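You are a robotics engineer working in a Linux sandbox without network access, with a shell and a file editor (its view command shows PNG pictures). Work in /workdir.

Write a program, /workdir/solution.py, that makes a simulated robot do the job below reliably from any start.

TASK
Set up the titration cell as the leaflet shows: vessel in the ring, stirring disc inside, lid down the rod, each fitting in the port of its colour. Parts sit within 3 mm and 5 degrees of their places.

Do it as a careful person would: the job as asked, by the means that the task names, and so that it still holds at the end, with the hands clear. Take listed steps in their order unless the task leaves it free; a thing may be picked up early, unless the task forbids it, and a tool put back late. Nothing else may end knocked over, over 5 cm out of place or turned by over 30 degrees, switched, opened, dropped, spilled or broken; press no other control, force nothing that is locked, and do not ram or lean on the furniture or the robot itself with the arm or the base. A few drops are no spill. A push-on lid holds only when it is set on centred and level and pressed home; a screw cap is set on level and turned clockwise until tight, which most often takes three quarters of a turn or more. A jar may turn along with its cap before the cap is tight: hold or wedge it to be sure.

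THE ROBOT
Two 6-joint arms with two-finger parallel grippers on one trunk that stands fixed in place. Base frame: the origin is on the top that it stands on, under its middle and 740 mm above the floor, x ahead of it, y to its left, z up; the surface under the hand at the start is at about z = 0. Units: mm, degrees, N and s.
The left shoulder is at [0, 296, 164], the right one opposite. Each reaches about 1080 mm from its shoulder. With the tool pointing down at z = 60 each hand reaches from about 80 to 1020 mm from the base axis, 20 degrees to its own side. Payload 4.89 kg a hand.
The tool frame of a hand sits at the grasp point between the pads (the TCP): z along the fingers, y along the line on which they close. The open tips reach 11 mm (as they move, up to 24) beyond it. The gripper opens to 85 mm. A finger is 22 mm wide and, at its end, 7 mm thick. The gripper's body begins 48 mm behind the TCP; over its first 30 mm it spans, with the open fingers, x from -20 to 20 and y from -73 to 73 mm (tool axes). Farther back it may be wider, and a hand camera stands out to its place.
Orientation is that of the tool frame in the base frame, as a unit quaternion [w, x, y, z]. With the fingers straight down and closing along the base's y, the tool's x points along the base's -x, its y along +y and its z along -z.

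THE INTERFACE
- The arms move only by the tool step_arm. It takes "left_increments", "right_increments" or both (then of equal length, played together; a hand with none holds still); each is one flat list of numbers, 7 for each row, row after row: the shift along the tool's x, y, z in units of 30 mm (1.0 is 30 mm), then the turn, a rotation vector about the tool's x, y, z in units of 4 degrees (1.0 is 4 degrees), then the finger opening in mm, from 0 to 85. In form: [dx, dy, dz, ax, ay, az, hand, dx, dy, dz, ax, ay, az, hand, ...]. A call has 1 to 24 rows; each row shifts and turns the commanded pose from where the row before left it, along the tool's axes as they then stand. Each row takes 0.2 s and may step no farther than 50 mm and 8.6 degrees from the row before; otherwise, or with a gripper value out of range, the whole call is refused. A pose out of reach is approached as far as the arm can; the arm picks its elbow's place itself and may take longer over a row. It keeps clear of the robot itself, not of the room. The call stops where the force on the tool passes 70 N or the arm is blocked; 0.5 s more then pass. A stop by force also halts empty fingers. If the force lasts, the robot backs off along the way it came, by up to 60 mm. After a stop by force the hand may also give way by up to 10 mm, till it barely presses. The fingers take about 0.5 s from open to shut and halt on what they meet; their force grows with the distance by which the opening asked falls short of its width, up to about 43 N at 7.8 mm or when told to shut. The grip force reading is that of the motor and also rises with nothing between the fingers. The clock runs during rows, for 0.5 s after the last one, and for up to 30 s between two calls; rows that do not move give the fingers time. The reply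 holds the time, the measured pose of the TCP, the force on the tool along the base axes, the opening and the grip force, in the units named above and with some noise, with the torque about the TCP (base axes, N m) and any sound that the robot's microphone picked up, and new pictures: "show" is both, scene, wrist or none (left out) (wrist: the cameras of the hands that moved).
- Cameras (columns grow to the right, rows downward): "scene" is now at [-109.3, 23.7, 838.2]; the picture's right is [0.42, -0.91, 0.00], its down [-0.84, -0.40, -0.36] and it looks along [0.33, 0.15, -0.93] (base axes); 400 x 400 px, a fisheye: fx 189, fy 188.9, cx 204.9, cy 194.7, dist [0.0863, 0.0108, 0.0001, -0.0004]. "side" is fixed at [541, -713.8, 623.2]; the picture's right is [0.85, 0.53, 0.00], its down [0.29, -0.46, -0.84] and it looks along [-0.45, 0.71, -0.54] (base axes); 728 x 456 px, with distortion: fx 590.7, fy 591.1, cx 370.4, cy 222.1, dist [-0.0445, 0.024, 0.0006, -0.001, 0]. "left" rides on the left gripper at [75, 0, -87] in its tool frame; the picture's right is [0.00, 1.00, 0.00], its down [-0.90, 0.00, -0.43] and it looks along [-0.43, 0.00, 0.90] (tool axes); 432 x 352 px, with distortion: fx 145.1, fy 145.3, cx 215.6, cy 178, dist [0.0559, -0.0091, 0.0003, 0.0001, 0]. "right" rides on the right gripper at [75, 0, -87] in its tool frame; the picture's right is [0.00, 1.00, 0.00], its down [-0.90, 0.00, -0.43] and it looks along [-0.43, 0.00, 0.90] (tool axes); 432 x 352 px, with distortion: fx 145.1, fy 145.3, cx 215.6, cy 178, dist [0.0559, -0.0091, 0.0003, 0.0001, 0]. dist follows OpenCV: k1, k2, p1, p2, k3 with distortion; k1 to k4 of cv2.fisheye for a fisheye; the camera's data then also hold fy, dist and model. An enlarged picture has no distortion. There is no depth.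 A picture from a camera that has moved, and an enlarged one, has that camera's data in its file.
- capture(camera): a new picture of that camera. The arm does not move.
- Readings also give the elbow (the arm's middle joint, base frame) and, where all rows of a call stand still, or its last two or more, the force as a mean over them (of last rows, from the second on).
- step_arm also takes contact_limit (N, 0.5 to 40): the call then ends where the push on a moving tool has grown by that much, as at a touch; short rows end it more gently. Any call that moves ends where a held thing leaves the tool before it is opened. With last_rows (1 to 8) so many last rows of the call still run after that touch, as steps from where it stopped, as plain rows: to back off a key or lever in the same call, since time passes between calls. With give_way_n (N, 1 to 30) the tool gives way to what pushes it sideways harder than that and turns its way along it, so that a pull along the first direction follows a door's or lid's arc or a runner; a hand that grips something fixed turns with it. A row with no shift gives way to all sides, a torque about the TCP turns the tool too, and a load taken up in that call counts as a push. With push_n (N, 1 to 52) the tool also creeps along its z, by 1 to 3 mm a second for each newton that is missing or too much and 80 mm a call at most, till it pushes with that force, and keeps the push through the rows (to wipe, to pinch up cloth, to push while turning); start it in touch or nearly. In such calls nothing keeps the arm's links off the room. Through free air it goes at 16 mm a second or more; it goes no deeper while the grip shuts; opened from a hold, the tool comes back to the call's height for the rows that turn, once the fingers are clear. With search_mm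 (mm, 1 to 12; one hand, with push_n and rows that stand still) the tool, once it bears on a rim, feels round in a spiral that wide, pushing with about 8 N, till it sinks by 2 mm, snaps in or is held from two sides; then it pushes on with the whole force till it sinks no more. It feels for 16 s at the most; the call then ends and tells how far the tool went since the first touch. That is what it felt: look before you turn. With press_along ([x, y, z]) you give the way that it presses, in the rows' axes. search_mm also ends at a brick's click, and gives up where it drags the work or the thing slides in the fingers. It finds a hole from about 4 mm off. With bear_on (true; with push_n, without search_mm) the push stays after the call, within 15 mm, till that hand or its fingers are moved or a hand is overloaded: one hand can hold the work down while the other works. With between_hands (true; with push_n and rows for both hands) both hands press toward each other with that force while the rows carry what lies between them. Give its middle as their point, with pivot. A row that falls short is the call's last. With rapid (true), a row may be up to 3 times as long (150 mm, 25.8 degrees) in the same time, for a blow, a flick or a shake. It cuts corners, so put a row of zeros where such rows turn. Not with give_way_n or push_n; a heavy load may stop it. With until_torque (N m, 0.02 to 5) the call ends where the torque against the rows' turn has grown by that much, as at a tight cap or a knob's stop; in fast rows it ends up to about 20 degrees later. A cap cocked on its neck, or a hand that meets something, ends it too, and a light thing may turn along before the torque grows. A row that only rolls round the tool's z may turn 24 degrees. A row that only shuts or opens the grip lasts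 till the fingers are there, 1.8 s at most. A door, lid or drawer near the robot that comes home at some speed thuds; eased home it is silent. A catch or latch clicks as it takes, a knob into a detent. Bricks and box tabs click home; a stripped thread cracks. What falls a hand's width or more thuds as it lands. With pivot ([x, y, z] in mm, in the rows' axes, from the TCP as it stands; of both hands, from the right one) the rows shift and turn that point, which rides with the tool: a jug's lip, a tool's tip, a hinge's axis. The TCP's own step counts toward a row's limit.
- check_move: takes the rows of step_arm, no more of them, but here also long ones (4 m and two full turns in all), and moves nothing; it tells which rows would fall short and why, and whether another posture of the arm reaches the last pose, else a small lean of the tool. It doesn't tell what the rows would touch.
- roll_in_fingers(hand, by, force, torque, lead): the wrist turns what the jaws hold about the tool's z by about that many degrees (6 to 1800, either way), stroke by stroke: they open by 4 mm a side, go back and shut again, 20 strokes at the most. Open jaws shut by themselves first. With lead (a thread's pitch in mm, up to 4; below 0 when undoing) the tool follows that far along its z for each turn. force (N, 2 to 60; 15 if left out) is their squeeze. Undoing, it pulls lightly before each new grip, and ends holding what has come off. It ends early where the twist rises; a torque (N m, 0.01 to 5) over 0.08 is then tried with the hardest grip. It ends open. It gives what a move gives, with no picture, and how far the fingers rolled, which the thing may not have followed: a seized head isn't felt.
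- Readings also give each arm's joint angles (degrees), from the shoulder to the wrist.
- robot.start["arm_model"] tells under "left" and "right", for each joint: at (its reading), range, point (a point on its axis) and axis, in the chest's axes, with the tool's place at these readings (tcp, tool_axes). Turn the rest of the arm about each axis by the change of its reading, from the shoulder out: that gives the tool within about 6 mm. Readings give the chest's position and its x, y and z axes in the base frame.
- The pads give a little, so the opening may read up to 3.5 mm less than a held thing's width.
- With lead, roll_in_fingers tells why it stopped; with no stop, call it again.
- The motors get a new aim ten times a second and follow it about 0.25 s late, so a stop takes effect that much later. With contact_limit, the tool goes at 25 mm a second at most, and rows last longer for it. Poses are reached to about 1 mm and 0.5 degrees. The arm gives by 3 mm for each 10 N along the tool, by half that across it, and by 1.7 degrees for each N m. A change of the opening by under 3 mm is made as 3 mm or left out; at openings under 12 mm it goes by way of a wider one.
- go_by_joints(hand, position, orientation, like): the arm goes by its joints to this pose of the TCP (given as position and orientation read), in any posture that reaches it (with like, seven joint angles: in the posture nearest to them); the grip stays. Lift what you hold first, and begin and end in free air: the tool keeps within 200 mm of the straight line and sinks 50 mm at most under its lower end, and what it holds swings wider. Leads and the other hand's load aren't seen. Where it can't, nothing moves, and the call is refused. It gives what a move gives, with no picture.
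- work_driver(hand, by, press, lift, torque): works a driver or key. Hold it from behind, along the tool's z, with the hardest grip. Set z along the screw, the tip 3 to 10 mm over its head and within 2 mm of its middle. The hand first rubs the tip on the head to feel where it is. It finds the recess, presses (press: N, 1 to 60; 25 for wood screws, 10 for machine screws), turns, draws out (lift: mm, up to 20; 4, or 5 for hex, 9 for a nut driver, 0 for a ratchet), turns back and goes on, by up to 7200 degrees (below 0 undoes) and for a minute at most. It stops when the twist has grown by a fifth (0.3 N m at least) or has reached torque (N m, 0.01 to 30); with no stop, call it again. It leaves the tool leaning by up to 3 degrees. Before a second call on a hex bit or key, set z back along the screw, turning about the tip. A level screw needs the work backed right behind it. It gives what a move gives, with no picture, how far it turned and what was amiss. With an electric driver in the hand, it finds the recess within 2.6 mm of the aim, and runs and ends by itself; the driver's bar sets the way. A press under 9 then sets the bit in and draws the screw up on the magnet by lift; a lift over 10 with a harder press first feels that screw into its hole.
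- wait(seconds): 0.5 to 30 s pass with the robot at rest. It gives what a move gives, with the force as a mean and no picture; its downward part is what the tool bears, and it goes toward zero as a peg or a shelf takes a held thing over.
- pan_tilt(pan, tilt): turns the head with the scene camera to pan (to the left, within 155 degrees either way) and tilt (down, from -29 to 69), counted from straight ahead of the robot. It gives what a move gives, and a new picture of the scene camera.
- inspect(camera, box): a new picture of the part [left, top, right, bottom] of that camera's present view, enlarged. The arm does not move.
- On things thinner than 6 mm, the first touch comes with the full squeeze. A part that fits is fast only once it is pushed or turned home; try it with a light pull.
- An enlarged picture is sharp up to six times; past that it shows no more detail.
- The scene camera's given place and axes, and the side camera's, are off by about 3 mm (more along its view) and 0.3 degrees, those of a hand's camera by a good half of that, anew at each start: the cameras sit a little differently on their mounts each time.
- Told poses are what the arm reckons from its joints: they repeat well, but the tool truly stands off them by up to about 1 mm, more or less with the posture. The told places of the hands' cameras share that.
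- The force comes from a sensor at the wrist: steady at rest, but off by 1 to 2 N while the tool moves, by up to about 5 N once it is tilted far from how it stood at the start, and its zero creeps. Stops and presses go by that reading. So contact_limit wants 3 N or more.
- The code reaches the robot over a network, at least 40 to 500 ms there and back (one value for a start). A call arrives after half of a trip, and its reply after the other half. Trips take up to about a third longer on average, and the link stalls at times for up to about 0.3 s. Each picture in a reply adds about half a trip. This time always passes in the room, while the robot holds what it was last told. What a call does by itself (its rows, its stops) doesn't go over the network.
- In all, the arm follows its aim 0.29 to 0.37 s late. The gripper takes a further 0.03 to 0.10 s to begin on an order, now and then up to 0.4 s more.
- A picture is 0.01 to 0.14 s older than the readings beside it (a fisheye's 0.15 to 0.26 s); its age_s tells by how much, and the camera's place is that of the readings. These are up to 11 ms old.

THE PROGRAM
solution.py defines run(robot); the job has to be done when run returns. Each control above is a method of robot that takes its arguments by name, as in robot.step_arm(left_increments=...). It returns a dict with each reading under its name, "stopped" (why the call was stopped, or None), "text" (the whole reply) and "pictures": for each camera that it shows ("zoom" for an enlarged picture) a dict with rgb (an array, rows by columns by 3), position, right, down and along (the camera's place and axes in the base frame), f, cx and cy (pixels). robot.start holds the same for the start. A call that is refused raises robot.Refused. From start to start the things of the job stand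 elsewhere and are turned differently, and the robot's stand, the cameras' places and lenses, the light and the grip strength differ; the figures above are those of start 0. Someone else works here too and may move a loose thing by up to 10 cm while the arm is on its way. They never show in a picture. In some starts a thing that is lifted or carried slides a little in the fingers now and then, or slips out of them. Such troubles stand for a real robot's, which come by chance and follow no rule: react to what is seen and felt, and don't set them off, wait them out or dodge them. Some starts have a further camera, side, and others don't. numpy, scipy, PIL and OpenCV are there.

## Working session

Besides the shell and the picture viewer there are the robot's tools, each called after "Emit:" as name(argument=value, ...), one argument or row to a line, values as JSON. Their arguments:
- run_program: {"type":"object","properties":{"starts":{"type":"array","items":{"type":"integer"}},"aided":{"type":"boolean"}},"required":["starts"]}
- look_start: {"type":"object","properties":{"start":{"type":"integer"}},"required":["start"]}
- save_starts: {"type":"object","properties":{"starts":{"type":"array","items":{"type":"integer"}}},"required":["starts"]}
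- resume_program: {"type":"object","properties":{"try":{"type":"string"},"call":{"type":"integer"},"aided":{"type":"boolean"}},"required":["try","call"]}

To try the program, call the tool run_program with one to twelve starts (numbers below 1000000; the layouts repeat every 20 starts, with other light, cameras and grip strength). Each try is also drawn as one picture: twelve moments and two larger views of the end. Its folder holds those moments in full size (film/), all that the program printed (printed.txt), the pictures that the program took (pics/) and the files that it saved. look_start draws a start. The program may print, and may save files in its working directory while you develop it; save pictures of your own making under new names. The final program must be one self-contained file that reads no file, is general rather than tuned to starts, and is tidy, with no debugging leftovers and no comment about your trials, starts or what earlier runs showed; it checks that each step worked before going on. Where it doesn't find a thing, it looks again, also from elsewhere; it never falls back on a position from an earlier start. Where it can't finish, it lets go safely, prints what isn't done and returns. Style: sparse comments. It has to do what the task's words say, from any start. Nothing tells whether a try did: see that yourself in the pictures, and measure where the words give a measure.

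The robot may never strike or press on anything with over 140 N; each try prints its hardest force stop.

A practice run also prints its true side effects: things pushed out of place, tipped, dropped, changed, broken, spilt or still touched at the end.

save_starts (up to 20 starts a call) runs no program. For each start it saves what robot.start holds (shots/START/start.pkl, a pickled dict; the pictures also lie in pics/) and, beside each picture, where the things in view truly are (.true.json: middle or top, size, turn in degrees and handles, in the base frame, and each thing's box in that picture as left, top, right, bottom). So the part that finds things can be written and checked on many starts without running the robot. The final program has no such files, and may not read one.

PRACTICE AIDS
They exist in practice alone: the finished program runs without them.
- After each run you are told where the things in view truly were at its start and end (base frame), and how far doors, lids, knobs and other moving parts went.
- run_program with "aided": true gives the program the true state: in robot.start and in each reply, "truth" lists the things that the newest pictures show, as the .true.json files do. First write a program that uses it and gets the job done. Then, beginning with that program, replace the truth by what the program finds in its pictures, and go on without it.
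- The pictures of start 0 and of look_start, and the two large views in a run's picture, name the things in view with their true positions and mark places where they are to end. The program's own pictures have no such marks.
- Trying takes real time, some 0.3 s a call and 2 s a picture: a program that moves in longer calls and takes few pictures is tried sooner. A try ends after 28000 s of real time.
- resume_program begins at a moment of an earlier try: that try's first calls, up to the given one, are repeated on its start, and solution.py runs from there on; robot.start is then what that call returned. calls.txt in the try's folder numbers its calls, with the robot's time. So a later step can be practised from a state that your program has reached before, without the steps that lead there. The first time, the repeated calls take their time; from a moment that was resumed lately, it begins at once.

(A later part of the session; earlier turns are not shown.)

```bash
cd /workdir && cat src/c_vision.py
```

```text
# ------------------------------------------------------------------ vision

HUES = {'red': (4, 16), 'yellow': (42, 14), 'green': (128, 30), 'teal': (187, 16),
        'blue': (221, 12), 'tray': (207, 22)}


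def camera_pose(picture):
    axes = np.array([picture[k] for k in ('right', 'down', 'along')], float)
    return pose(picture['position'], turn_of(axes.T))


class View:
    """An undistorted picture, with its camera and the hand and load in front of it."""

    def __init__(self, picture, arm):
        self.told = camera_pose(picture)
        self.camera = self.told @ arm.correction
        self.f = picture['f']
        self.centre = np.array([picture['cx'], picture['cy']])
        self.rgb = cv2.GaussianBlur(picture['rgb'].astype(np.float32), (0, 0), 0.8)
        self.white, self.tool, self.opening = arm.white, arm.tool, arm.opening
        self.load = (arm.part.shaded, arm.tool @ arm.held) if arm.part else None
        self.maps = {}

    def project(self, points):
        c = apply(inv(self.camera), points)
        return c[..., :2] / np.maximum(c[..., 2:], 1.0) * self.f + self.centre

    def inside(self, uv, margin=3):
        rows, columns = self.rgb.shape[:2]
        return ((uv > margin) & (uv < (columns - 1 - margin, rows - 1 - margin))).all(-1)

    def normals(self, points, tangents):
        t = unit(self.project(points + 0.05 * tangents) - self.project(points))
        return np.stack([t[..., 1], -t[..., 0]], -1)

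    def scale(self, T):
        return self.f / max(apply(inv(self.camera), T[:3, 3])[2], 1.0)

    def sample(self, name, uv, blur=0):
        blur = int(round(blur))
        if (name, blur) not in self.maps:
            image = self.maps.get((name, 0))
            if image is None:
                image = self.maps[name, 0] = self.make_map(name).astype(np.float32)
            if blur:
                self.maps[name, blur] = cv2.GaussianBlur(image, (0, 0), blur)
        return cv2.remap(self.maps[name, blur], uv.astype(np.float32), None, cv2.INTER_LINEAR)

    def make_map(self, name):
        if name == 'rgb':
            return self.rgb
        if name == 'edge':
            gx, gy = (cv2.Sobel(self.rgb, -1, i, 1 - i, scale=0.125) for i in (1, 0))
            xx, yy, xy = (gx * gx).sum(2), (gy * gy).sum(2), (gx * gy).sum(2)
            floor = 6 * np.median(xx + yy) + 3
            return np.dstack([xx - yy, 2 * xy]) / (xx + yy + floor)[..., None]
        rgb = self.rgb / self.white
        if name == 'light':
            return rgb.min(2) / np.percentile(rgb.max(2), 90)
        r, g, b = rgb.transpose(2, 0, 1)
        level = rgb.max(2) + 30
        if name == 'glass':
            tint = (g - 0.45 * r - 0.55 * b) / level
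            return np.clip((tint - 0.008) / 0.025, 0, 1) * (b > 0.72 * g)
        u, v = r - (g + b) / 2, (g - b) * 0.866
        chroma = np.hypot(u, v) / level
        hue, width = HUES[name]
        off = np.abs(wrap(np.degrees(np.arctan2(v, u)) - hue))
        return np.clip(2 * (1 - off / width) + 0.5, 0, 1) * np.clip((chroma - 0.04) / 0.11, 0, 1)

    def past_hand(self, points):
        """Which points the hand does not hide."""
        back = inv(self.tool)
        start = apply(back, self.camera[:3, 3])
        way = apply(back, points) - start
        low, high = hand_boxes(self.opening)[:-1].transpose(1, 0, 2)
        a, b = ((side - start) / (way[:, None] + 1e-9) for side in (low, high))
        enter, leave = np.minimum(a, b).max(2), np.maximum(a, b).min(2)
        return ~((enter < leave) & (leave > 0) & (enter < 0.99)).any(1)

    def past_load(self, points):
        if not self.load:
            return np.ones(len(points), bool)
        shape, back = self.load[0], inv(self.load[1])
        return ~shape.hides(apply(back, points), apply(back, self.camera[:3, 3]))

    def outline(self, shape, T):
        """The points and tangents of the shape's edges that this view should show."""
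        points, tangents = shape.outline(apply(inv(T), self.camera[:3, 3]))
        points, tangents = apply(T, points), tangents @ T[:3, :3].T
        keep = self.past_hand(points)
        if self.load and self.load[0] is not shape:
            keep &= self.past_load(points)
        return points[keep], tangents[keep]

    def shows(self, shape, T):
        return len(self.outline(shape, T)[0]) > 0.3 * len(shape.edges)

    def edge_support(self, uv, normals, blur):
        e = self.sample('edge', uv, blur)
        nx, ny = normals[..., 0], normals[..., 1]
        return e[..., 0] * (nx * nx - ny * ny) + e[..., 1] * 2 * nx * ny

    def nearest_edges(self, uv, normals, reach):
        """Distance along each normal to the best edge, and how far to trust it."""
        t = np.arange(-2 * reach - 1, 2 * reach + 1.1, 0.5)
        profile = self.sample('rgb', uv[:, None] + t[:, None] * normals[:, None])
        slope = norm(profile[:, 2:] - profile[:, :-2], axis=2)
        a, b, c = slope[:, :-2], slope[:, 1:-1], slope[:, 2:]
        merit = np.sqrt(b) * ((b >= a) & (b >= c)) * np.exp(-0.5 * (t[2:-2] / reach) ** 2)
        k, i = np.arange(len(uv)), merit.argmax(1)
        a, b, c = a[k, i], b[k, i], c[k, i]
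        offset = t[i + 2] + np.clip(0.25 * (a - c) / np.minimum(a - 2 * b + c, -1e-6), -0.5, 0.5)
        trust = self.edge_support((uv + offset[:, None] * normals)[None], normals, 0)[0]
        valid = (merit[k, i] > 0) & self.inside(uv, 2 * reach + 2)
        return offset, valid * np.clip(trust, 0, 1) ** 2


def match(shape, T, views, turns=None, shifts=None, blur=0.0):
    """How well outline and paint agree with the views, for T moved in each of the given ways."""
    if turns is None:
        turns, shifts = np.eye(3)[None], np.zeros((1, 3))

    def pixels(view, points):
        return view.project(points @ turns.transpose(0, 2, 1) + shifts[:, None])

    def mean(samples, full):
        samples = np.hstack([np.zeros((len(shifts), 0))] + samples)
        return samples.sum(1) / max(samples.shape[1], 0.25 * full * len(views))

    edges, paint = [], np.zeros(len(shifts))
    for view in views:
        points, tangents = view.outline(shape, T)
        if len(points):
            edges.append(view.edge_support(pixels(view, points), view.normals(points, tangents),
                                           blur * view.scale(T)))
    for colour, spots, weight in shape.paint:
        spots = apply(T, spots)
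        shown = [(view, spots[view.past_load(spots)]) for view in views]
        paint += weight * mean([view.sample(colour, pixels(view, points), blur * view.scale(T) / 2)
                                for view, points in shown if len(points)], len(spots))
    return mean(edges, len(shape.edges)), paint


def motions(frame, deltas):
    """Shifts and turns (rows of six) along and about the axes of a frame, as rigid motions."""
    axes, pivot = frame[:3, :3], frame[:3, 3]
    turns = Rotation.from_rotvec(deltas[:, 3:] @ axes.T, degrees=True).as_matrix()
    return turns, pivot + deltas[:, :3] @ axes.T - turns @ pivot


def moved_by(T, frame, delta):
    return frame @ pose(delta[:3], delta[3:]) @ inv(frame) @ T


def search(shape, T, views, frame, spread, count=400, rounds=7):
    """Cross-entropy search for the best match around T."""
    random = np.random.default_rng(0)
    spread = np.array(spread, float)
    total, root = np.zeros(6), np.diag(spread)
    for _ in range(rounds):
        steps = random.standard_normal((count, 6)) @ root
        steps[0] = 0
        sigma = steps.std(0)
        blur = np.clip(0.3 * sigma[:3].max(), 0.2, 2.0)
        edge, paint = match(shape, T, views, *motions(frame, steps), blur=blur)
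        far = (((total + steps) / (spread + 1e-6)) ** 2).sum(1)
        best = steps[np.argsort(-(edge * (1 + blur) + 0.5 * paint - 0.002 * far))[:count // 25]]
        step = (best.mean(0) + best[0]) / 2
        T, total = moved_by(T, frame, step), total + step
        root = np.linalg.qr(np.vstack([(best - step) / np.sqrt(len(best)), 0.3 * root]), mode='r')
    return T


def refine(shape, T, views, frame, spread, start=None, mount=None):
    """Least-squares fit of the outline to the edges; with mount, of the camera's seat too."""
    prior = np.r_[np.array(spread, float), np.zeros(6) if mount is None else mount] + 1e-4
    total = np.zeros(12)
    if start is not None:
        gone = inv(frame) @ T @ inv(start) @ frame
        total[:6] = np.r_[gone[:3, 3], turn_of(gone)]
    wide = [] if mount is None else [9, 9, 7, 7, 5, 5, 4]
    for reach in wide + [3, 3, 2, 2, 1.5, 1.5, 1.2, 1.2]:
        H, g = np.diag(prior ** -2), -total / prior ** 2
        for view in views:
            points, tangents = view.outline(shape, T)
            if not len(points):
                continue
            uv, normals = view.project(points), view.normals(points, tangents)
            offset, weight = view.nearest_edges(uv, normals, reach)
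            weight = weight / (1 + (2 * offset / reach) ** 2)
            c = apply(inv(view.camera), points)
            pull = np.c_[normals, -(normals * c[:, :2]).sum(1) / c[:, 2]] * view.f / c[:, 2:]
            along = pull @ view.camera[:3, :3].T @ frame[:3, :3]
            about = np.radians(np.cross(apply(inv(frame), points), along))
            J = np.c_[along, about, -pull, -np.radians(np.cross(c, pull))]
            H += J.T @ (J * weight[:, None])
            g += J.T @ (offset * weight)
        step = np.linalg.solve(H, g)
        T, total = moved_by(T, frame, step[:6]), total + step
        if mount is not None:
            for view in views:
                view.camera = view.camera @ pose(step[6:9], step[9:])
    return T


def fit(shape, T, views, spread, frame=None):
    """The best pose near T and its grade. The spread is in the frame's axes."""
    if frame is None:
        frame = pose(apply(T, shape.middle))
    found = search(shape, T, views, frame, spread)
    found = refine(shape, found, views, frame, spread, start=T)
    return found, grade(shape, found, views)


def grade(shape, T, views):
    edge, paint = match(shape, T, views)
    return float(edge[0] * (np.clip(paint[0] / 0.7, 0, 1) if shape.paint else 1))


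def candidates(shape, rests, views, allowed, keep=6):
    """The best matches anywhere on the table, for a thing in one of its resting poses."""
    steps = np.arange(-24, 24, 3.0)
    shifts = np.array([(x, y, 0) for x in steps for y in steps])
    turns = np.tile(np.eye(3), (len(shifts), 1, 1))
    tiles = np.array([(x, y, 0) for x in range(60, 680, 48) for y in range(-640, 660, 48)], float)
    found = []
    for rest in rests:
        colour, spots, _ = shape.paint[0]
        key = apply(rest, spots[0]) + tiles[:, None] + shifts
        pixels = [view.project(key) for view in views]
        shown = np.array([view.inside(uv) for view, uv in zip(views, pixels)]).mean(2) > 0.3
        for i in np.flatnonzero(shown.sum(0) >= min(2, len(views))):
            seen = [(view, uv[i:i + 1]) for view, uv, ok in zip(views, pixels, shown[:, i]) if ok]
            if np.mean([v.sample(colour, uv, 1) for v, uv in seen], 0).max() < 0.45:
                continue
            T = pose(tiles[i]) @ rest
            edge, paint = match(shape, T, [view for view, _ in seen], turns, shifts, blur=1.5)
            value = (np.maximum(edge, 0) + 0.1) * paint * allowed(apply(T, shape.middle) + shifts)
            found.append((value.max(), pose(shifts[value.argmax()]) @ T))
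    chosen = []
    for value, T in sorted(found, key=lambda f: -f[0]):
        near = sum(norm(apply(T, shape.middle) - apply(U, shape.middle)) < 25 for U in chosen)
        if value > 0 and near < 2 and len(chosen) < keep:
            chosen.append(T)
    return chosen


def bright_spots(views, height, spared):
    """Places lighter than their surroundings, but for so many sixteenths of these; best first."""
    places = grid(np.arange(60, 600, 2.5), np.arange(-600, 600, 2.5), height)
    steps = circle(8, 0, 16)[:, :2].round().astype(int)
    total = count = 0
    for view in views:
        uv = view.project(places)
        light, shown = view.sample('light', uv, 1), view.inside(uv, 16)
        around = np.sort([np.roll(light, step, (0, 1)) for step in steps], 0)[-1 - spared]
        total, count = total + shown * np.tanh(3 * (light / (around + 0.01) - 1)), count + shown
    score = cv2.GaussianBlur(total / np.maximum(count, 2), (0, 0), 1.5)
    score, places = score[12:-12, 12:-12], places[12:-12, 12:-12]
    peaks = (score > 0.2) & (score == cv2.dilate(score, np.ones((15, 15))))
    return places[peaks][np.argsort(-score[peaks])]


def coloured_spots(views, colour, screen, T):
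    """Places of this colour, up to the rack's height and not behind the screen at T; best first."""
    xs, ys = np.arange(100, 560, 3.0), np.arange(-560, 560, 3.0)
    places = np.vstack([grid(xs, ys, z) for z in np.arange(8, RACK_TOP + 12, 7.0)])
    samples = np.array([view.sample(colour, view.project(places), 3) for view in views])
    some = samples.max(0) > 0.2
    places, samples = places[some], samples[:, some]
    shown = np.array([view.inside(view.project(places))
                      & ~screen.hides(apply(inv(T), places), apply(inv(T), view.camera[:3, 3]))
                      for view in views])
    score = (shown * samples).sum(0) / (shown.sum(0) + 1)
    spots = []
    while score.max(initial=0) > 0.1 and len(spots) < 3:
        spots.append(places[score.argmax()])
        score[norm(places[:, :2] - spots[-1][:2], axis=1) < 30] = 0
    return spots


def on_tray(place, reach, step, views, margin=0):
    """Points on the tray's top round a place, with so much bare tray about each."""
    steps = np.arange(-reach, reach + 1, step)
    points = grid(place[0] + steps, place[1] + steps, TRAY_TOP).reshape(-1, 3)
    about = points[:, None] + np.vstack([circle(margin, 0, 12), circle(margin / 2, 0, 6)])
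    seen = np.max([view.sample('tray', view.project(about), 1) for view in views], 0)
    return points[seen.min(1) > 0.35]


def best_fit(shape, guesses, views, spread):
    return max((fit(shape, T, views, spread) for T in guesses), key=lambda found: found[1])


def showing(views, point):
    return [view for view in views if view.inside(view.project(point), 12)] or views


def best_heading(shape, T, views):
    turned = [T @ spin(angle) for angle in range(0, 360, 2)]
    return max(turned, key=lambda T: np.dot((1, 0.25), match(shape, T, views, blur=0.7))[0])
```

```bash
cd /workdir && cat src/d_arm.py
```

```text
# -------------------------------------------------------------------- arms

DOWN = pitch(180)
ROLL_LIMIT = 160
YIELD_PER_NEWTON = 0.3
LENS_PLACE = (75, 0, -87)
WRIST, WRIST_ASIDE = (0, 0, -242), 133
BERTHS = {(-110, 0): 200, (30, -340): 250}  # what the left hand gives the mast and the right arm
BLIND_SWING = 12    # how far outward an arm may turn without knowing what stands by its foot
FINEST = 4          # pixels to the mm; the models are not finer than that


def clearance(tool, opening, points):
    """The least distance between the hand and the points."""
    low, high = hand_boxes(opening).transpose(1, 0, 2)
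    local = apply(inv(tool), points)[:, None]
    outside = np.maximum(low - local, local - high)
    return (norm(np.maximum(outside, 0), axis=2) + np.minimum(outside.max(2), 0)).min(initial=99)


def lowest_of_hand(tool, opening):
    return tool[2, 3] + (hand_boxes(opening) * tool[2, :3]).min(1).sum(1).min()


class Arm:
    """An arm with its gripper and camera. aim is the pose commanded, tool the one measured.

    While it holds a part, held is that part's pose in the tool frame.
    """

    def __init__(self, robot, side):
        self.robot, self.side = robot, side
        self.sign = 1 if side == 'left' else -1
        self.foot = np.array(robot.start['arm_model'][side]['point'][0][:2])
        self.read(robot.start)
        self.aim, self.grip = self.tool, 85.0
        self.lens = robot.start['pictures'][side]
        self.mount = inv(self.tool) @ camera_pose(self.lens)
        self.correction, self.white = np.eye(4), np.ones(3, np.float32)
        self.offsets, self.swing_limit = [], BLIND_SWING
        self.part = self.held = None

    def read(self, reply):
        w, x, y, z = reply[self.side + '_orientation']
        self.tool = pose(reply[self.side + '_position'],
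                         Rotation.from_quat([x, y, z, w]).as_rotvec(degrees=True))
        self.opening = reply[self.side + '_opening']
        self.force = np.array(reply[self.side + '_wrist_force'])

    def wrist_offset(self, T):
        return apply(T, WRIST)[:2] - self.foot

    def swing_at(self, T):
        """How far the arm is turned outward on its foot with the tool at T."""
        x, y = self.wrist_offset(T)
        aside = np.arcsin(min(1, WRIST_ASIDE / np.hypot(x, y)))
        return np.degrees(self.sign * np.arctan2(y, x) + aside)

    def roll_at(self, T):
        """The last joint's angle with the tool at T."""
        axis = np.cross(T[:3, 2], spin(self.sign * self.swing_at(T))[:3, 1])
        return np.degrees(np.arctan2(-self.sign * axis @ T[:3, 1], -axis @ T[:3, 0]))

    def mind(self, points):
        """Limits the swing so that the shoulder, which juts out inward, stays off the points."""
        x, y = (points[:, :2] - self.foot).T
        girth = np.sqrt(80 ** 2 - np.clip(164 - points[:, 2], 0, 80) ** 2)
        away = np.maximum(np.hypot(x, y), 81)
        limits = 90 + np.degrees(self.sign * np.arctan2(y, x) - np.arcsin(girth / away))
        in_sweep = (girth > 0) & (away < np.hypot(220, girth))
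        self.swing_limit = max(BLIND_SWING, limits[in_sweep].min(initial=62) - 2)

    def crowding(self, point):
        """The shift that takes a hand at this point clear of the mast and the other arm."""
        shift = np.zeros(2)
        for (x, y), berth in BERTHS.items():
            apart = point[:2] + shift - (x, y * self.sign)
            shift += unit(apart) * max(0, berth - norm(apart))
        return shift

    def eased(self, T):
        """T, shifted to keep off the robot itself and within the arm's swing and reach."""
        T = pose((*self.crowding(T[:3, 3]), 0)) @ T
        inward = -self.sign * spin(self.sign * self.swing_limit)[:2, 1]
        offset = self.wrist_offset(T)
        wrist = offset + inward * max(0, WRIST_ASIDE - inward @ offset)
        return pose((*unit(wrist) * np.clip(norm(wrist), 220, 780) - offset, 0)) @ T

    def upright(self, place, roll):
        """Fingers down at about this place, with the last joint at about this angle."""
        T = self.eased(pose(place) @ DOWN)
        return T @ spin(self.sign * (self.roll_at(T) - roll))

    def path(self, start, goal, pace, turn_pace=8.3):
        """Poses along a straight line, rolling the way round that the last joint allows."""
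        shift = goal[:3, 3] - start[:3, 3]
        swing = unit(np.cross(start[:3, 2], goal[:3, 2])) * angle_between(start[:3, 2], goal[:3, 2])

        def on_the_way(share, twist):
            T = pose(turn=share * swing) @ start @ spin(share * twist)
            T[:3, 3] = start[:3, 3] + share * shift
            return T

        unrolled = on_the_way(1, 0)
        twist = heading_of(inv(unrolled) @ goal)
        roll = self.roll_at(start)
        roll += wrap(self.roll_at(unrolled) - roll) - self.sign * twist
        if abs(roll) > 180:
            twist += 360 * self.sign * np.sign(roll)
        count = 1 + int(max(norm(shift) / pace, np.hypot(twist, norm(swing)) / turn_pace))
        return [on_the_way(i / count, twist) for i in range(count + 1)]

    def rows(self, start, goal, *paces):
        poses = self.path(start, goal, *paces)
        steps = [inv(a) @ b for a, b in zip(poses, poses[1:])]
        return [[*step[:3, 3] / 30, *turn_of(step) / 4, self.grip] for step in steps]

    def increments(self, rows):
        return {self.side + '_increments': [float(value) for row in rows for value in row]}

    def play(self, rows, **options):
        for first in range(0, len(rows), 24):
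            reply = self.robot.step_arm(**self.increments(rows[first:first + 24]), **options)
            self.read(reply)
            if reply['stopped']:
                break
        return reply['stopped']

    def rest(self, count):
        return [[0] * 6 + [self.grip]] * count

    def reaches(self, *poses):
        path = (self.aim,) + poses
        rows = [row for a, b in zip(path, path[1:]) for row in self.rows(a, b, 200, 60)]
        return 'every row is in reach' in self.robot.check_move(**self.increments(rows))['text']

    def go(self, goal, pace=40, touch=None):
        """Moves to the goal. With touch (N) it stops at a contact, and tells whether it did."""
        options = {'contact_limit': touch} if touch else {}
        for _ in range(2):
            stopped = self.play(self.rows(self.aim, goal, pace) + self.rest(1), **options)
            miss = inv(goal) @ self.tool
            arrived = not stopped and norm(miss[:3, 3]) < 4 and norm(turn_of(miss)) < 3
            loaded = not stopped and norm(self.force) > 6
            if loaded:
                self.aim = goal
            elif arrived:
                self.aim = goal @ pose(0.3 * miss[:3, 3], 0.3 * turn_of(miss))
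            else:
                self.aim = self.tool
            self.check_load()
            if arrived or (touch and (stopped or loaded)):
                return not arrived
            if stopped or loaded:
                break
        raise Trouble(f'the {self.side} arm did not get where it was going')

    def rock(self, motion, dwell=0):
        """Gives the load a motion in its own frame, in three rows, and takes it straight back."""
        far = self.aim @ self.held @ motion @ inv(self.held)
        paces = 50, norm(turn_of(motion)) / 2.5
        there, back = self.rows(self.aim, far, *paces), self.rows(far, self.aim, *paces)
        if self.play(there + self.rest(dwell) + back + self.rest(2)):
            self.aim = self.tool
            self.check_load()
            raise Trouble(f'the {self.side} arm was stopped')

    def press(self, force, search=0):
        """Pushes straight down, feeling round for a hole if asked to, and eases off again."""
        options = {'search_mm': search} if search else {}
        self.play(self.rest(5), push_n=force, press_along=(-self.tool[2, :3]).tolist(), **options)
        self.aim = self.tool
        if not search:
            self.aim = rise(-YIELD_PER_NEWTON * force) @ self.tool
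            self.go(self.tool)
        self.check_load()

        self.grip = float(opening)
        self.play(self.rest(2))

    def take(self, part, T):
        self.set_grip(part.width + 5)
        held = inv(self.tool) @ T
        held[1, 3] = 0
        self.set_grip(0)
        if abs(self.opening - part.width + 0.7) > 3:
            self.set_grip(part.gape)
            raise Trouble('the fingers did not close on it')
        self.part, self.held = part, held

    def release(self, opening):
        self.part = self.held = None
        self.set_grip(opening)

    def check_load(self):
        if self.part and self.opening < self.part.width - 5:
            self.release(self.part.gape)
            raise Trouble('it slipped out of the fingers')

    def lowest(self, T):
        """The height of the lowest point of hand and load with the tool at T."""
        load = apply(T @ self.held, self.part.shape.skin)[:, 2] if self.part else []
        return min([lowest_of_hand(T, 0), *load])

    def picture(self, points):
        """An enlarged picture that shows these points."""
        lens = self.lens
        c = apply(inv(self.tool @ self.mount), points)
        rays = np.clip(c / np.maximum(c[:, 2:], 1.0), -1.5, 1.5)
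        rays[:, 2] = 1
        matrix = np.array([[lens['f'], 0, lens['cx']], [0, lens['f'], lens['cy']], [0, 0, 1]])
        uv = cv2.projectPoints(rays, np.zeros(3), np.zeros(3), matrix, lens['dist'])[0][:, 0]
        size = np.array(lens['rgb'].shape[1::-1])
        zoom = min(6, FINEST * c[:, 2].mean() / lens['f'])
        margin = np.maximum(10, (size / zoom - np.ptp(uv, axis=0)) / 2)
        low = np.clip(uv.min(0) - margin, 0, size - 40)
        high = np.clip(uv.max(0) + margin, low + 40, size)
        box = [int(value) for value in (*low, *high)]
        picture = self.robot.inspect(camera=self.side, box=box)['pictures']['zoom']
        # The told places of camera and tool differ by a steady offset; the tool's counts.
        self.offsets.append(picture['position'] - apply(self.tool, LENS_PLACE))
        return dict(picture, position=picture['position'] - np.median(self.offsets, 0))

    def view(self, shape, T):
        return View(self.picture(apply(T, shape.skin)), self)
```

```bash
cd /workdir && sed -n 1,400p src/e_job.py
```

```text
# --------------------------------------------------------------------- job

SEEN = 0.4          # the grade from which a fit counts as a sighting
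DISC_SEEN = 0.55    # the same for the disc, whose few edges fit many things
HIGH = 330          # the hand's height for looking round, well over the leaflet
FAR = 475           # a wrist that is lower than that reaches no farther ahead
STANDOFF = 45
TOUCH = 5
STEEPEST = 24       # the most that the vessel is tipped
RACK_BELOW = np.vstack([circle(22, z, 12) for z in range(-70, -5, 12)])
LEANS = (0, 5, -5, 10, -10, 20, -20, 30, -30, 40, -40, 45, -45)
STEEP_LEANS = tuple(side * lean for lean in range(60, 181, 15) for side in (1, -1))
ATTITUDES = [spin(a) @ pitch(tilt) for tilt in range(0, 181, 18)
             for a in np.arange(0, 360, 20 / max(np.sin(np.radians(tilt)), 0.01))]


def resting_poses(part, fallen):
    """The ways a part may rest, as poses about the origin."""
    if part is VESSEL and fallen:
        return [rise(33) @ spin(a) @ pitch(90) @ pose(-part.head) for a in range(0, 360, 20)]
    if part is LID:
        return [rise(20 if fallen else 26) @ spin(a) @ pose((0, ROD, 0)) for a in range(0, 360, 15)]
    return [rise(RACK_TOP if part in FITTINGS else 6)]


def in_rack(part, T):
    return part in FITTINGS and tilt_of(T) < 20


def visible_shape(part, T):
    return part.socketed if in_rack(part, T) else part.shape


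def fit_standing(part, guess, views):
    spread = (3, 3, 1, 1, 1, 0) if in_rack(part, guess) else (4, 4, 4, 8, 8, 6)
    return fit(visible_shape(part, guess), guess, views, spread)


def fit_disc(middle, views):
    """Tries every attitude; a tilt has to fit clearly better than lying flat."""
    guesses = [pose(middle) @ T @ pose(-DISC.head) for T in ATTITUDES if tilt_of(T) < 91]
    T, value = best_fit(DISC.shape, guesses, views, (2, 2, 3, 5, 5, 5))
    flat = fit(DISC.shape, pose(apply(T, DISC.head) - DISC.head), views, (2, 2, 3, 0, 0, 0))
    return flat if flat[1] > value - 0.05 else (T, value)


def fit_fallen(part, head, views):
    """The same for a part that has fallen, and most likely lies on its side."""
    guesses = [pose(head) @ T @ pose(-part.head) for T in ATTITUDES]
    lying = [T for T in guesses if abs(tilt_of(T) - 90) < 1]
    flat = best_fit(part.shape, lying, views, (5, 5, 8, 0, 0, 8))
    T, value = best_fit(part.shape, guesses, views, (4, 4, 8, 8, 8, 8))
    T, value = flat if flat[1] > value - 0.1 else (T, value)
    if part is VESSEL:   # only its white graduation tells one end from the other
        T = max(T, T @ rise(part.top) @ pitch(180), key=lambda U: sum(
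            view.sample('light', view.project(apply(U, GRADUATION))[None]).sum() for view in views))
    return T, value


def fit_loose(part, guess, views):
    if part is DISC:
        return fit_disc(apply(guess, part.head), views)
    if part is not LID and tilt_of(guess) > 45:
        return fit_fallen(part, apply(guess, part.head), views)
    return fit_standing(part, guess, views)


def settled(part, T):
    """T without what the fit cannot tell: a slight tilt, and a round part's turn."""
    middle, axis = apply(T, part.shape.middle), T[:3, 2]
    if part is DISC and axis[2] < 0:
        axis = -axis
    tilt, way = angle_between(UP, axis), np.degrees(np.arctan2(axis[1], axis[0]))
    if tilt < 4:
        tilt = way = 0
    turn = heading_of(T) - way if part is LID else 0
    return pose(middle) @ spin(way) @ pitch(tilt) @ spin(turn) @ pose(-part.shape.middle)


def ways_to_hold(part, tilt):
    """Poses of the part in the tool frame, each with a cost."""
    if part is LID:
        turns = {side + off: abs(off) / 10 + (side == 90)
                 for side in (90, 270) for off in (0, 15, -15, 30, -30)}
    else:
        turns = dict.fromkeys(range(0, 360, 15), 0)
    steep = part is not LID and tilt > (0 if part is DISC else 30)
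    for turn, cost in turns.items():
        for lean in LEANS + (STEEP_LEANS if steep else ()):
            for shift in (0, 5, -5) if part is DISC else (0,):
                yield (pose((shift, 0, 0)) @ inv(part.hold(turn, lean)),
                       cost + min(abs(lean), 45) / 8 + abs(shift) / 5)


def off_flat(part, held):
    """How far the part is from lying flat while the fingers point down."""
    lean = np.degrees(np.arctan2(held[0, 2], held[2, 2]))
    return wrap(2 * (lean if part is DISC else lean - 90)) / 2


def askew(part, held):
    """Whether it is held so that the hand could not bring it to its seat."""
    if part is DISC:
        return abs(off_flat(part, held)) > 6 or abs(apply(held, part.head)[0]) > 2.5
    return part is not LID and angle_between(held[:3, 2], -UP) > 51


def tipping(way, angle):
    """Tips the vessel about the disc's level, so that its floor slopes down this way."""
    return rise(9) @ pose(turn=angle * unit(np.cross(UP, way))) @ rise(-9)


def disc_on(floor, shape, views, needed):
    """Where the disc lies flat on the vessel's floor, relative to its middle, or None."""
    guesses = [floor] + [floor @ pose(place) for place in circle(11, 0, 6)]
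    T, value = best_fit(shape, guesses, views, (4, 4, 1, 0, 0, 0))
    return inv(floor) @ T if value > needed else None


def disc_in(vessel, views):
    vessel = fit(VESSEL.shaded, vessel, views, (0.6, 0.6, 0.6, 0, 0, 0))[0]
    return disc_on(vessel @ inv(VESSEL.seat) @ DISC.seat, DISC.shape, views, DISC_SEEN)


def kept_off(tool, openings, floor, tray):
    """The tool's pose, raised until the fingers clear the floor and the tray."""
    tool = rise(max(0, floor + 2 - min(lowest_of_hand(tool, gap) for gap in openings))) @ tool
    while min(clearance(tool, gap, tray) for gap in openings) < 1.5:
        tool = rise(1) @ tool
    return tool


class Job:
    """Keeps what is known of the scene: the cell's pose, and sightings of the loose parts."""

    def __init__(self, robot):
        self.left, self.right = Arm(robot, 'left'), Arm(robot, 'right')
        self.refused = robot.Refused
        self.active, self.ready = None, []
        self.cell, self.seated = None, []
        self.sightings, self.homes, self.holds, self.blocked = {}, {}, {}, []
        self.disc_inside, self.disc_centred, self.coaxings = False, False, 0
        self.ceiling = ROD_TOP + 15

    # ------------------------------------------------------------ moving

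    def above(self, arm, T):
        """T, raised until hand and load pass over everything on the table."""
        return rise(max(0, self.ceiling - arm.lowest(T))) @ T

    def travel(self, arm, goal):
        lifted = self.above(arm, arm.aim)
        if lifted[2, 3] > arm.aim[2, 3] + 2:
            arm.go(lifted, 25)
        goal = self.above(arm, goal)
        tightest = max(arm.path(arm.aim, goal, 30), key=lambda T: norm(arm.eased(T) - T))
        if norm(arm.eased(tightest) - tightest) > 10:
            arm.go(self.above(arm, arm.eased(tightest)))
        arm.go(goal)

    def approach(self, arm, goal):
        self.travel(arm, goal)
        if arm.go(goal, 5, TOUCH):
            raise Trouble('something is in the way')

    def park(self, arm):
        self.travel(arm, pose((540, 385 * arm.sign, 450)) @ DOWN)

    def use(self, arm):
        """Gives the table to this arm; the first time, it calibrates and looks over its side."""
        if self.active is not arm:
            self.park(self.right if arm is self.left else self.left)
            self.active = arm
        if arm not in self.ready:
            self.travel(arm, pose((330, 130 * arm.sign, HIGH)) @ DOWN)
            table = np.median(arm.picture(circle(240, 0, 12, 290, 130 * arm.sign))['rgb'], (0, 1))
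            arm.white = (table / table.mean()).astype(np.float32)
            self.calibrate(arm)
            self.take_stock(arm)
            self.ready.append(arm)
        return arm

    # ------------------------------------------------------------ seeing

    def survey(self, arm, lanes, x=330):
        arm.swing_limit, views = BLIND_SWING, []
        for y in lanes:
            self.travel(arm, arm.eased(pose((x, y * arm.sign, HIGH)) @ DOWN))
            views.append(View(arm.picture(circle(240, 0, 12, x - 40, y * arm.sign)), arm))
        return views

    def look(self, arm, shape, T, roll=0, back=0, aside=80, height=HIGH):
        """Two enlarged views of a thing, from either side."""
        over = arm.upright((*apply(T, shape.middle)[:2], height), roll)
        stations = [over @ pose((-back, side, 0)) for side in (aside, -aside)]
        shift = max((arm.eased(S)[:3, 3] - S[:3, 3] for S in stations), key=norm)
        views = []
        for station in stations:
            self.travel(arm, arm.eased(pose(shift) @ station))
            views.append(arm.view(shape, T))
        return views

    def cell_shape(self, painted=False):
        """What shows best of the cell: the stand, or once it is on, the lid."""
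        shapes = [part.shape.shifted(part.seat[:3, 3]) for part in self.seated if part is not DISC]
        shapes = shapes[1:] if LID in self.seated else [STAND] + shapes
        return Shape(sum((s.walls for s in shapes), []), sum((s.rings for s in shapes), []),
                     shapes[0].paint if painted else [], shapes[0].middle)

    def cell_guesses(self, arm):
        """Where to look for the cell: where last seen, then wherever a survey shows it."""
        if self.cell is not None:
            yield self.cell
        shape = self.cell_shape(painted=True)
        rests = [spin(a) for a in range(0, 360, 20)]
        for x in (330, 300, 220, 430):
            views = self.survey(arm, (140, 0, -140) if x == 330 else (210, 80, -50, -180), x)
            found = [(None, 0)]
            for T in candidates(shape, rests, views, lambda places: 1, keep=4):
                seen = showing(views, apply(T, shape.middle))
                T = fit(shape, T, seen, (3, 3, 2, 0, 0, 8))[0]
                found.append(fit(shape, best_heading(shape, T, seen), seen, (1, 1, 2, 0, 0, 3)))
            T, value = max(found, key=lambda f: f[1])
            if value > SEEN:
                yield pose((*T[:2, 3], 0)) @ spin(heading_of(T))
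        raise Lost('the stand is not to be found')

    def shows_cell(self, shape, T, views):
        """Whether the views bear this pose out; only the rod tells the stand's heading."""
        grades = [grade(shape, T, [view]) for view in views if view.shows(shape, T)]
        rod = grade(POST.behind(shape.walls + shape.hiders), T, views)
        return (grade(shape, T, views) > SEEN and min(grades, default=1) > 0.8 * SEEN
                and (rod > 0.5 * SEEN or LID in self.seated))

    def find_cell(self, arm, roll=0, back=55, aside=60, hiders=()):
        shape = self.cell_shape().behind(hiders)
        for guess in self.cell_guesses(arm):
            views = self.look(arm, shape, guess, roll, back, aside, height=0)
            T = fit(shape, guess, views, (3, 3, 0, 0, 0, 3))[0]
            if self.shows_cell(shape, T, views):
                self.cell = T
                return views

    def calibrate(self, arm):
        """Finds how the camera sits on the hand, from views all round the cell."""
        shape = self.cell_shape()
        for guess in self.cell_guesses(arm):
            views = []
            for roll, height in ((-135, 200), (-45, 250), (45, 200), (135, 250)):
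                self.travel(arm, arm.upright(guess[:3, 3] + height * UP, roll))
                views.append(arm.view(shape, guess))
            fits = [fit(shape, guess, [view], (5, 5, 4, 0, 0, 3))[0] for view in views]
            place = np.mean([T[:3, 3] for T in fits], 0) * (1, 1, 0)
            turn = np.median([heading_of(inv(guess) @ T) for T in fits])
            shift = np.mean([(place - T[:3, 3]) @ view.camera[:3, :3]
                             for T, view in zip(fits, views)], 0)
            for view in views:
                view.camera = view.camera @ pose(shift)
            T = refine(shape, pose(place) @ spin(heading_of(guess) + turn), views, pose(place),
                       (3, 3, 0, 0, 0, 3), mount=(2, 2, 2, 0.3, 0.3, 0.3))
            if self.shows_cell(shape, T, views):
                self.cell, arm.correction = T, inv(views[0].told) @ views[0].camera
                return

    def scan(self, part, views, fallen):
        """The likeliest poses of a loose part in the views of a survey."""
        def allowed(places):
            return norm(places[:, :2] - self.cell[:2, 3], axis=1) > 50

        if part is DISC:
            return [pose(place) @ rise(-5) for place in bright_spots(views, 11, 4 * fallen)[:4]]
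        if fallen and part in FITTINGS:
            spots = coloured_spots(views, part.shape.paint[0][0], self.cell_shape(), self.cell)
            return [pose(place) @ pitch(90) @ pose(-part.head) for place in spots]
        rests = resting_poses(part, fallen)
        found = [fit_standing(part, T, showing(views, apply(T, part.shape.middle)))
                 for T in candidates(visible_shape(part, rests[0]), rests, views, allowed)]
        poses = []
        for T, value in sorted(found, key=lambda f: -f[1]):
            middle = apply(T, part.shape.middle)
            if value > 0.1 and all(norm(middle - apply(U, part.shape.middle)) > 15 for U in poses):
                poses.append(T)
        return poses[:2]

    def take_stock(self, arm):
        """Surveys the arm's own side for the loose parts that belong there."""
        views = self.survey(arm, (-10, 110, 230, 350))
        for part in PARTS:
            if part not in self.seated and self.arms_for(part)[0] is arm:
                self.sightings[part] = self.scan(part, views, fallen=False)
        return views

    def arms_for(self, part):
        """The arm on the part's usual side, and the other."""
        return (self.right, self.left) if part in FITTINGS else (self.left, self.right)

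    def arm_for(self, part, place):
        """The usual arm, unless the part or its seat lies well over on the other's side."""
        ends = place, apply(self.cell, part.seat[:3, 3])
        return min(self.arms_for(part), key=lambda arm: (
            sum(norm(arm.crowding(end)) for end in ends) + max(0, -arm.sign * place[1] - 100) / 3))

    def part_guesses(self, part):
        """Where to look for a part: where last seen, then in ever wider surveys."""
        usual, other = self.arms_for(part)
        if usual not in self.ready:
            self.use(usual)
        yield from self.sightings[part]
        views = self.take_stock(self.use(usual))
        yield from self.sightings[part]
        yield from self.scan(part, views, fallen=True)
        across = (460, 320, 190, 60, -70, -200)
        for arm, x, lanes in ((usual, 260, across), (usual, 430, across), (other, 330, across[:4])):
            views = self.survey(self.use(arm), lanes, x)
            for fallen in (False, True):
                yield from self.scan(part, views, fallen)
        raise Lost('it is not to be found')

    def locate(self, part):
        """Finds a loose part, with the arm that is to take it."""
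        needed = DISC_SEEN if part is DISC else SEEN
        for guess in self.part_guesses(part):
            arm = self.use(self.arm_for(part, apply(guess, part.head)))
            arm.mind(self.obstacles([]))
            for roll in (0, 90, -90):
                views = self.look(arm, visible_shape(part, guess), guess, roll)
                guess, value = fit_loose(part, guess, views)
                if value > needed and apply(guess, part.shape.skin)[:, 2].min() > -6:
                    self.sightings[part] = [settled(part, guess)]
                    return arm, views
                if value < 0.8 * needed:
                    break

    def sight_load(self, arm):
        """Measures how the part sits in the fingers, in case it has slid."""
        part = arm.part
        views = [arm.view(part.shaded, arm.tool @ arm.held)]
        T = arm.tool @ arm.held
        frame = T @ rise(part.pinch) @ spin(np.degrees(np.arctan2(-arm.held[1, 0], arm.held[1, 1])))
        tilt, turn = 0 if part is DISC else 6, 4 if part is LID else 0
        best = fit(part.shaded, T, views, (0.4, 0, 0.4, 0, 0.3, 0), frame)[1]
        # One view tells little about depth, so a freer fit has to be clearly better.
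        for across, margin in ((0.3, 0.05 if part is LID else 0.12), (3, 0.15)):
            slid, value = fit(part.shaded, T, views, (across, 0, 4, 0, tilt, turn), frame)
            if value > max(best + margin, SEEN):
                best, arm.held = value, inv(arm.tool) @ slid
        return views

    def offset_from_seat(self, arm, part):
        """Where the part is seen, relative to its seat; None if it is not seen there."""
        own = part.shape.shifted(part.seat[:3, 3]).walls
        if part is DISC:
            views = self.find_cell(arm, back=75, aside=22, hiders=own)
            return disc_in(self.cell @ VESSEL.seat, views)
        views = self.find_cell(arm, np.clip(arm.roll_at(arm.aim), -120, 120), hiders=own)
        seat = self.cell @ part.seat
        others = self.cell_shape().shifted(-part.seat[:3, 3]).walls
        shape = (part.socketed if part in FITTINGS else part.shape).behind(others)
        T, value = best_fit(shape, [seat, seat @ rise(9)], views, (2, 2, 4, 2, 2, 2))
        return inv(seat) @ T if value > SEEN and T[2, 3] > seat[2, 3] - 3 else None

    def disc_strayed(self, arm):
        """Whether the disc, faint behind the glass under the lid, has clearly left the middle."""
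        floor = self.cell @ DISC.seat
        views = [view for back, aside in ((50, 165), (-30, 180))
                 for view in self.look(arm, VESSEL.shape, floor, 0, back, aside, height=0)]
        hiders = self.cell_shape().shifted(-DISC.seat[:3, 3]).walls
        offset = disc_on(floor, DISC_FACE.behind(hiders), views, 0.8 * SEEN)
        return offset is not None and norm(offset[:2, 3]) > 4

    # ---------------------------------------------------------- planning

    def obstacles(self, without, near=None):
        clouds = [apply(self.cell, np.vstack([STAND_BASE, STAND.skin]))] + self.blocked
        for part in PARTS:
            seen = self.sightings.get(part, [])[:1]
            homes = [self.homes[part]] if part in self.homes else seen
            clouds += [apply(T, RACK_BELOW) for T in homes if in_rack(part, T)]
            if part not in without:
                places = [self.cell @ part.seat] if part in self.seated else seen
                clouds += [apply(T, part.shape.skin) for T in places]
        points = np.vstack(clouds)
        return points if near is None else points[norm(points - near, axis=1) < 280]

    def strain(self, arm, tool):
        """A cost for an awkward posture; infinite for one that the arm cannot take."""
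        roll, tilt = abs(arm.roll_at(tool)), angle_between(tool[:3, 2], -UP)
        ahead, _, height = wrist = apply(tool, WRIST)
        cramp = np.interp(height, (272, 317, 442), (252, 228, 195)) - norm(arm.wrist_offset(tool))
        crowd = norm(arm.crowding(wrist))
        if (roll > ROLL_LIMIT or tilt > 52 or arm.swing_at(tool) > arm.swing_limit
                or cramp > 25 or crowd > 45 or (ahead > FAR and height < HIGH - 30)):
            return np.inf
        overhang = max(0, ahead - max(tool[0, 3], FAR - 50))
        return roll / 100 + tilt / 40 + max(0, cramp + 5) / 4 + crowd / 15 + overhang / 30

    def easiest(self, arm, options, opening, points):
        """Of the options (a cost and a list of poses), the poses that suit the hand best."""
        ranked = []
        for cost, tools in options:
```

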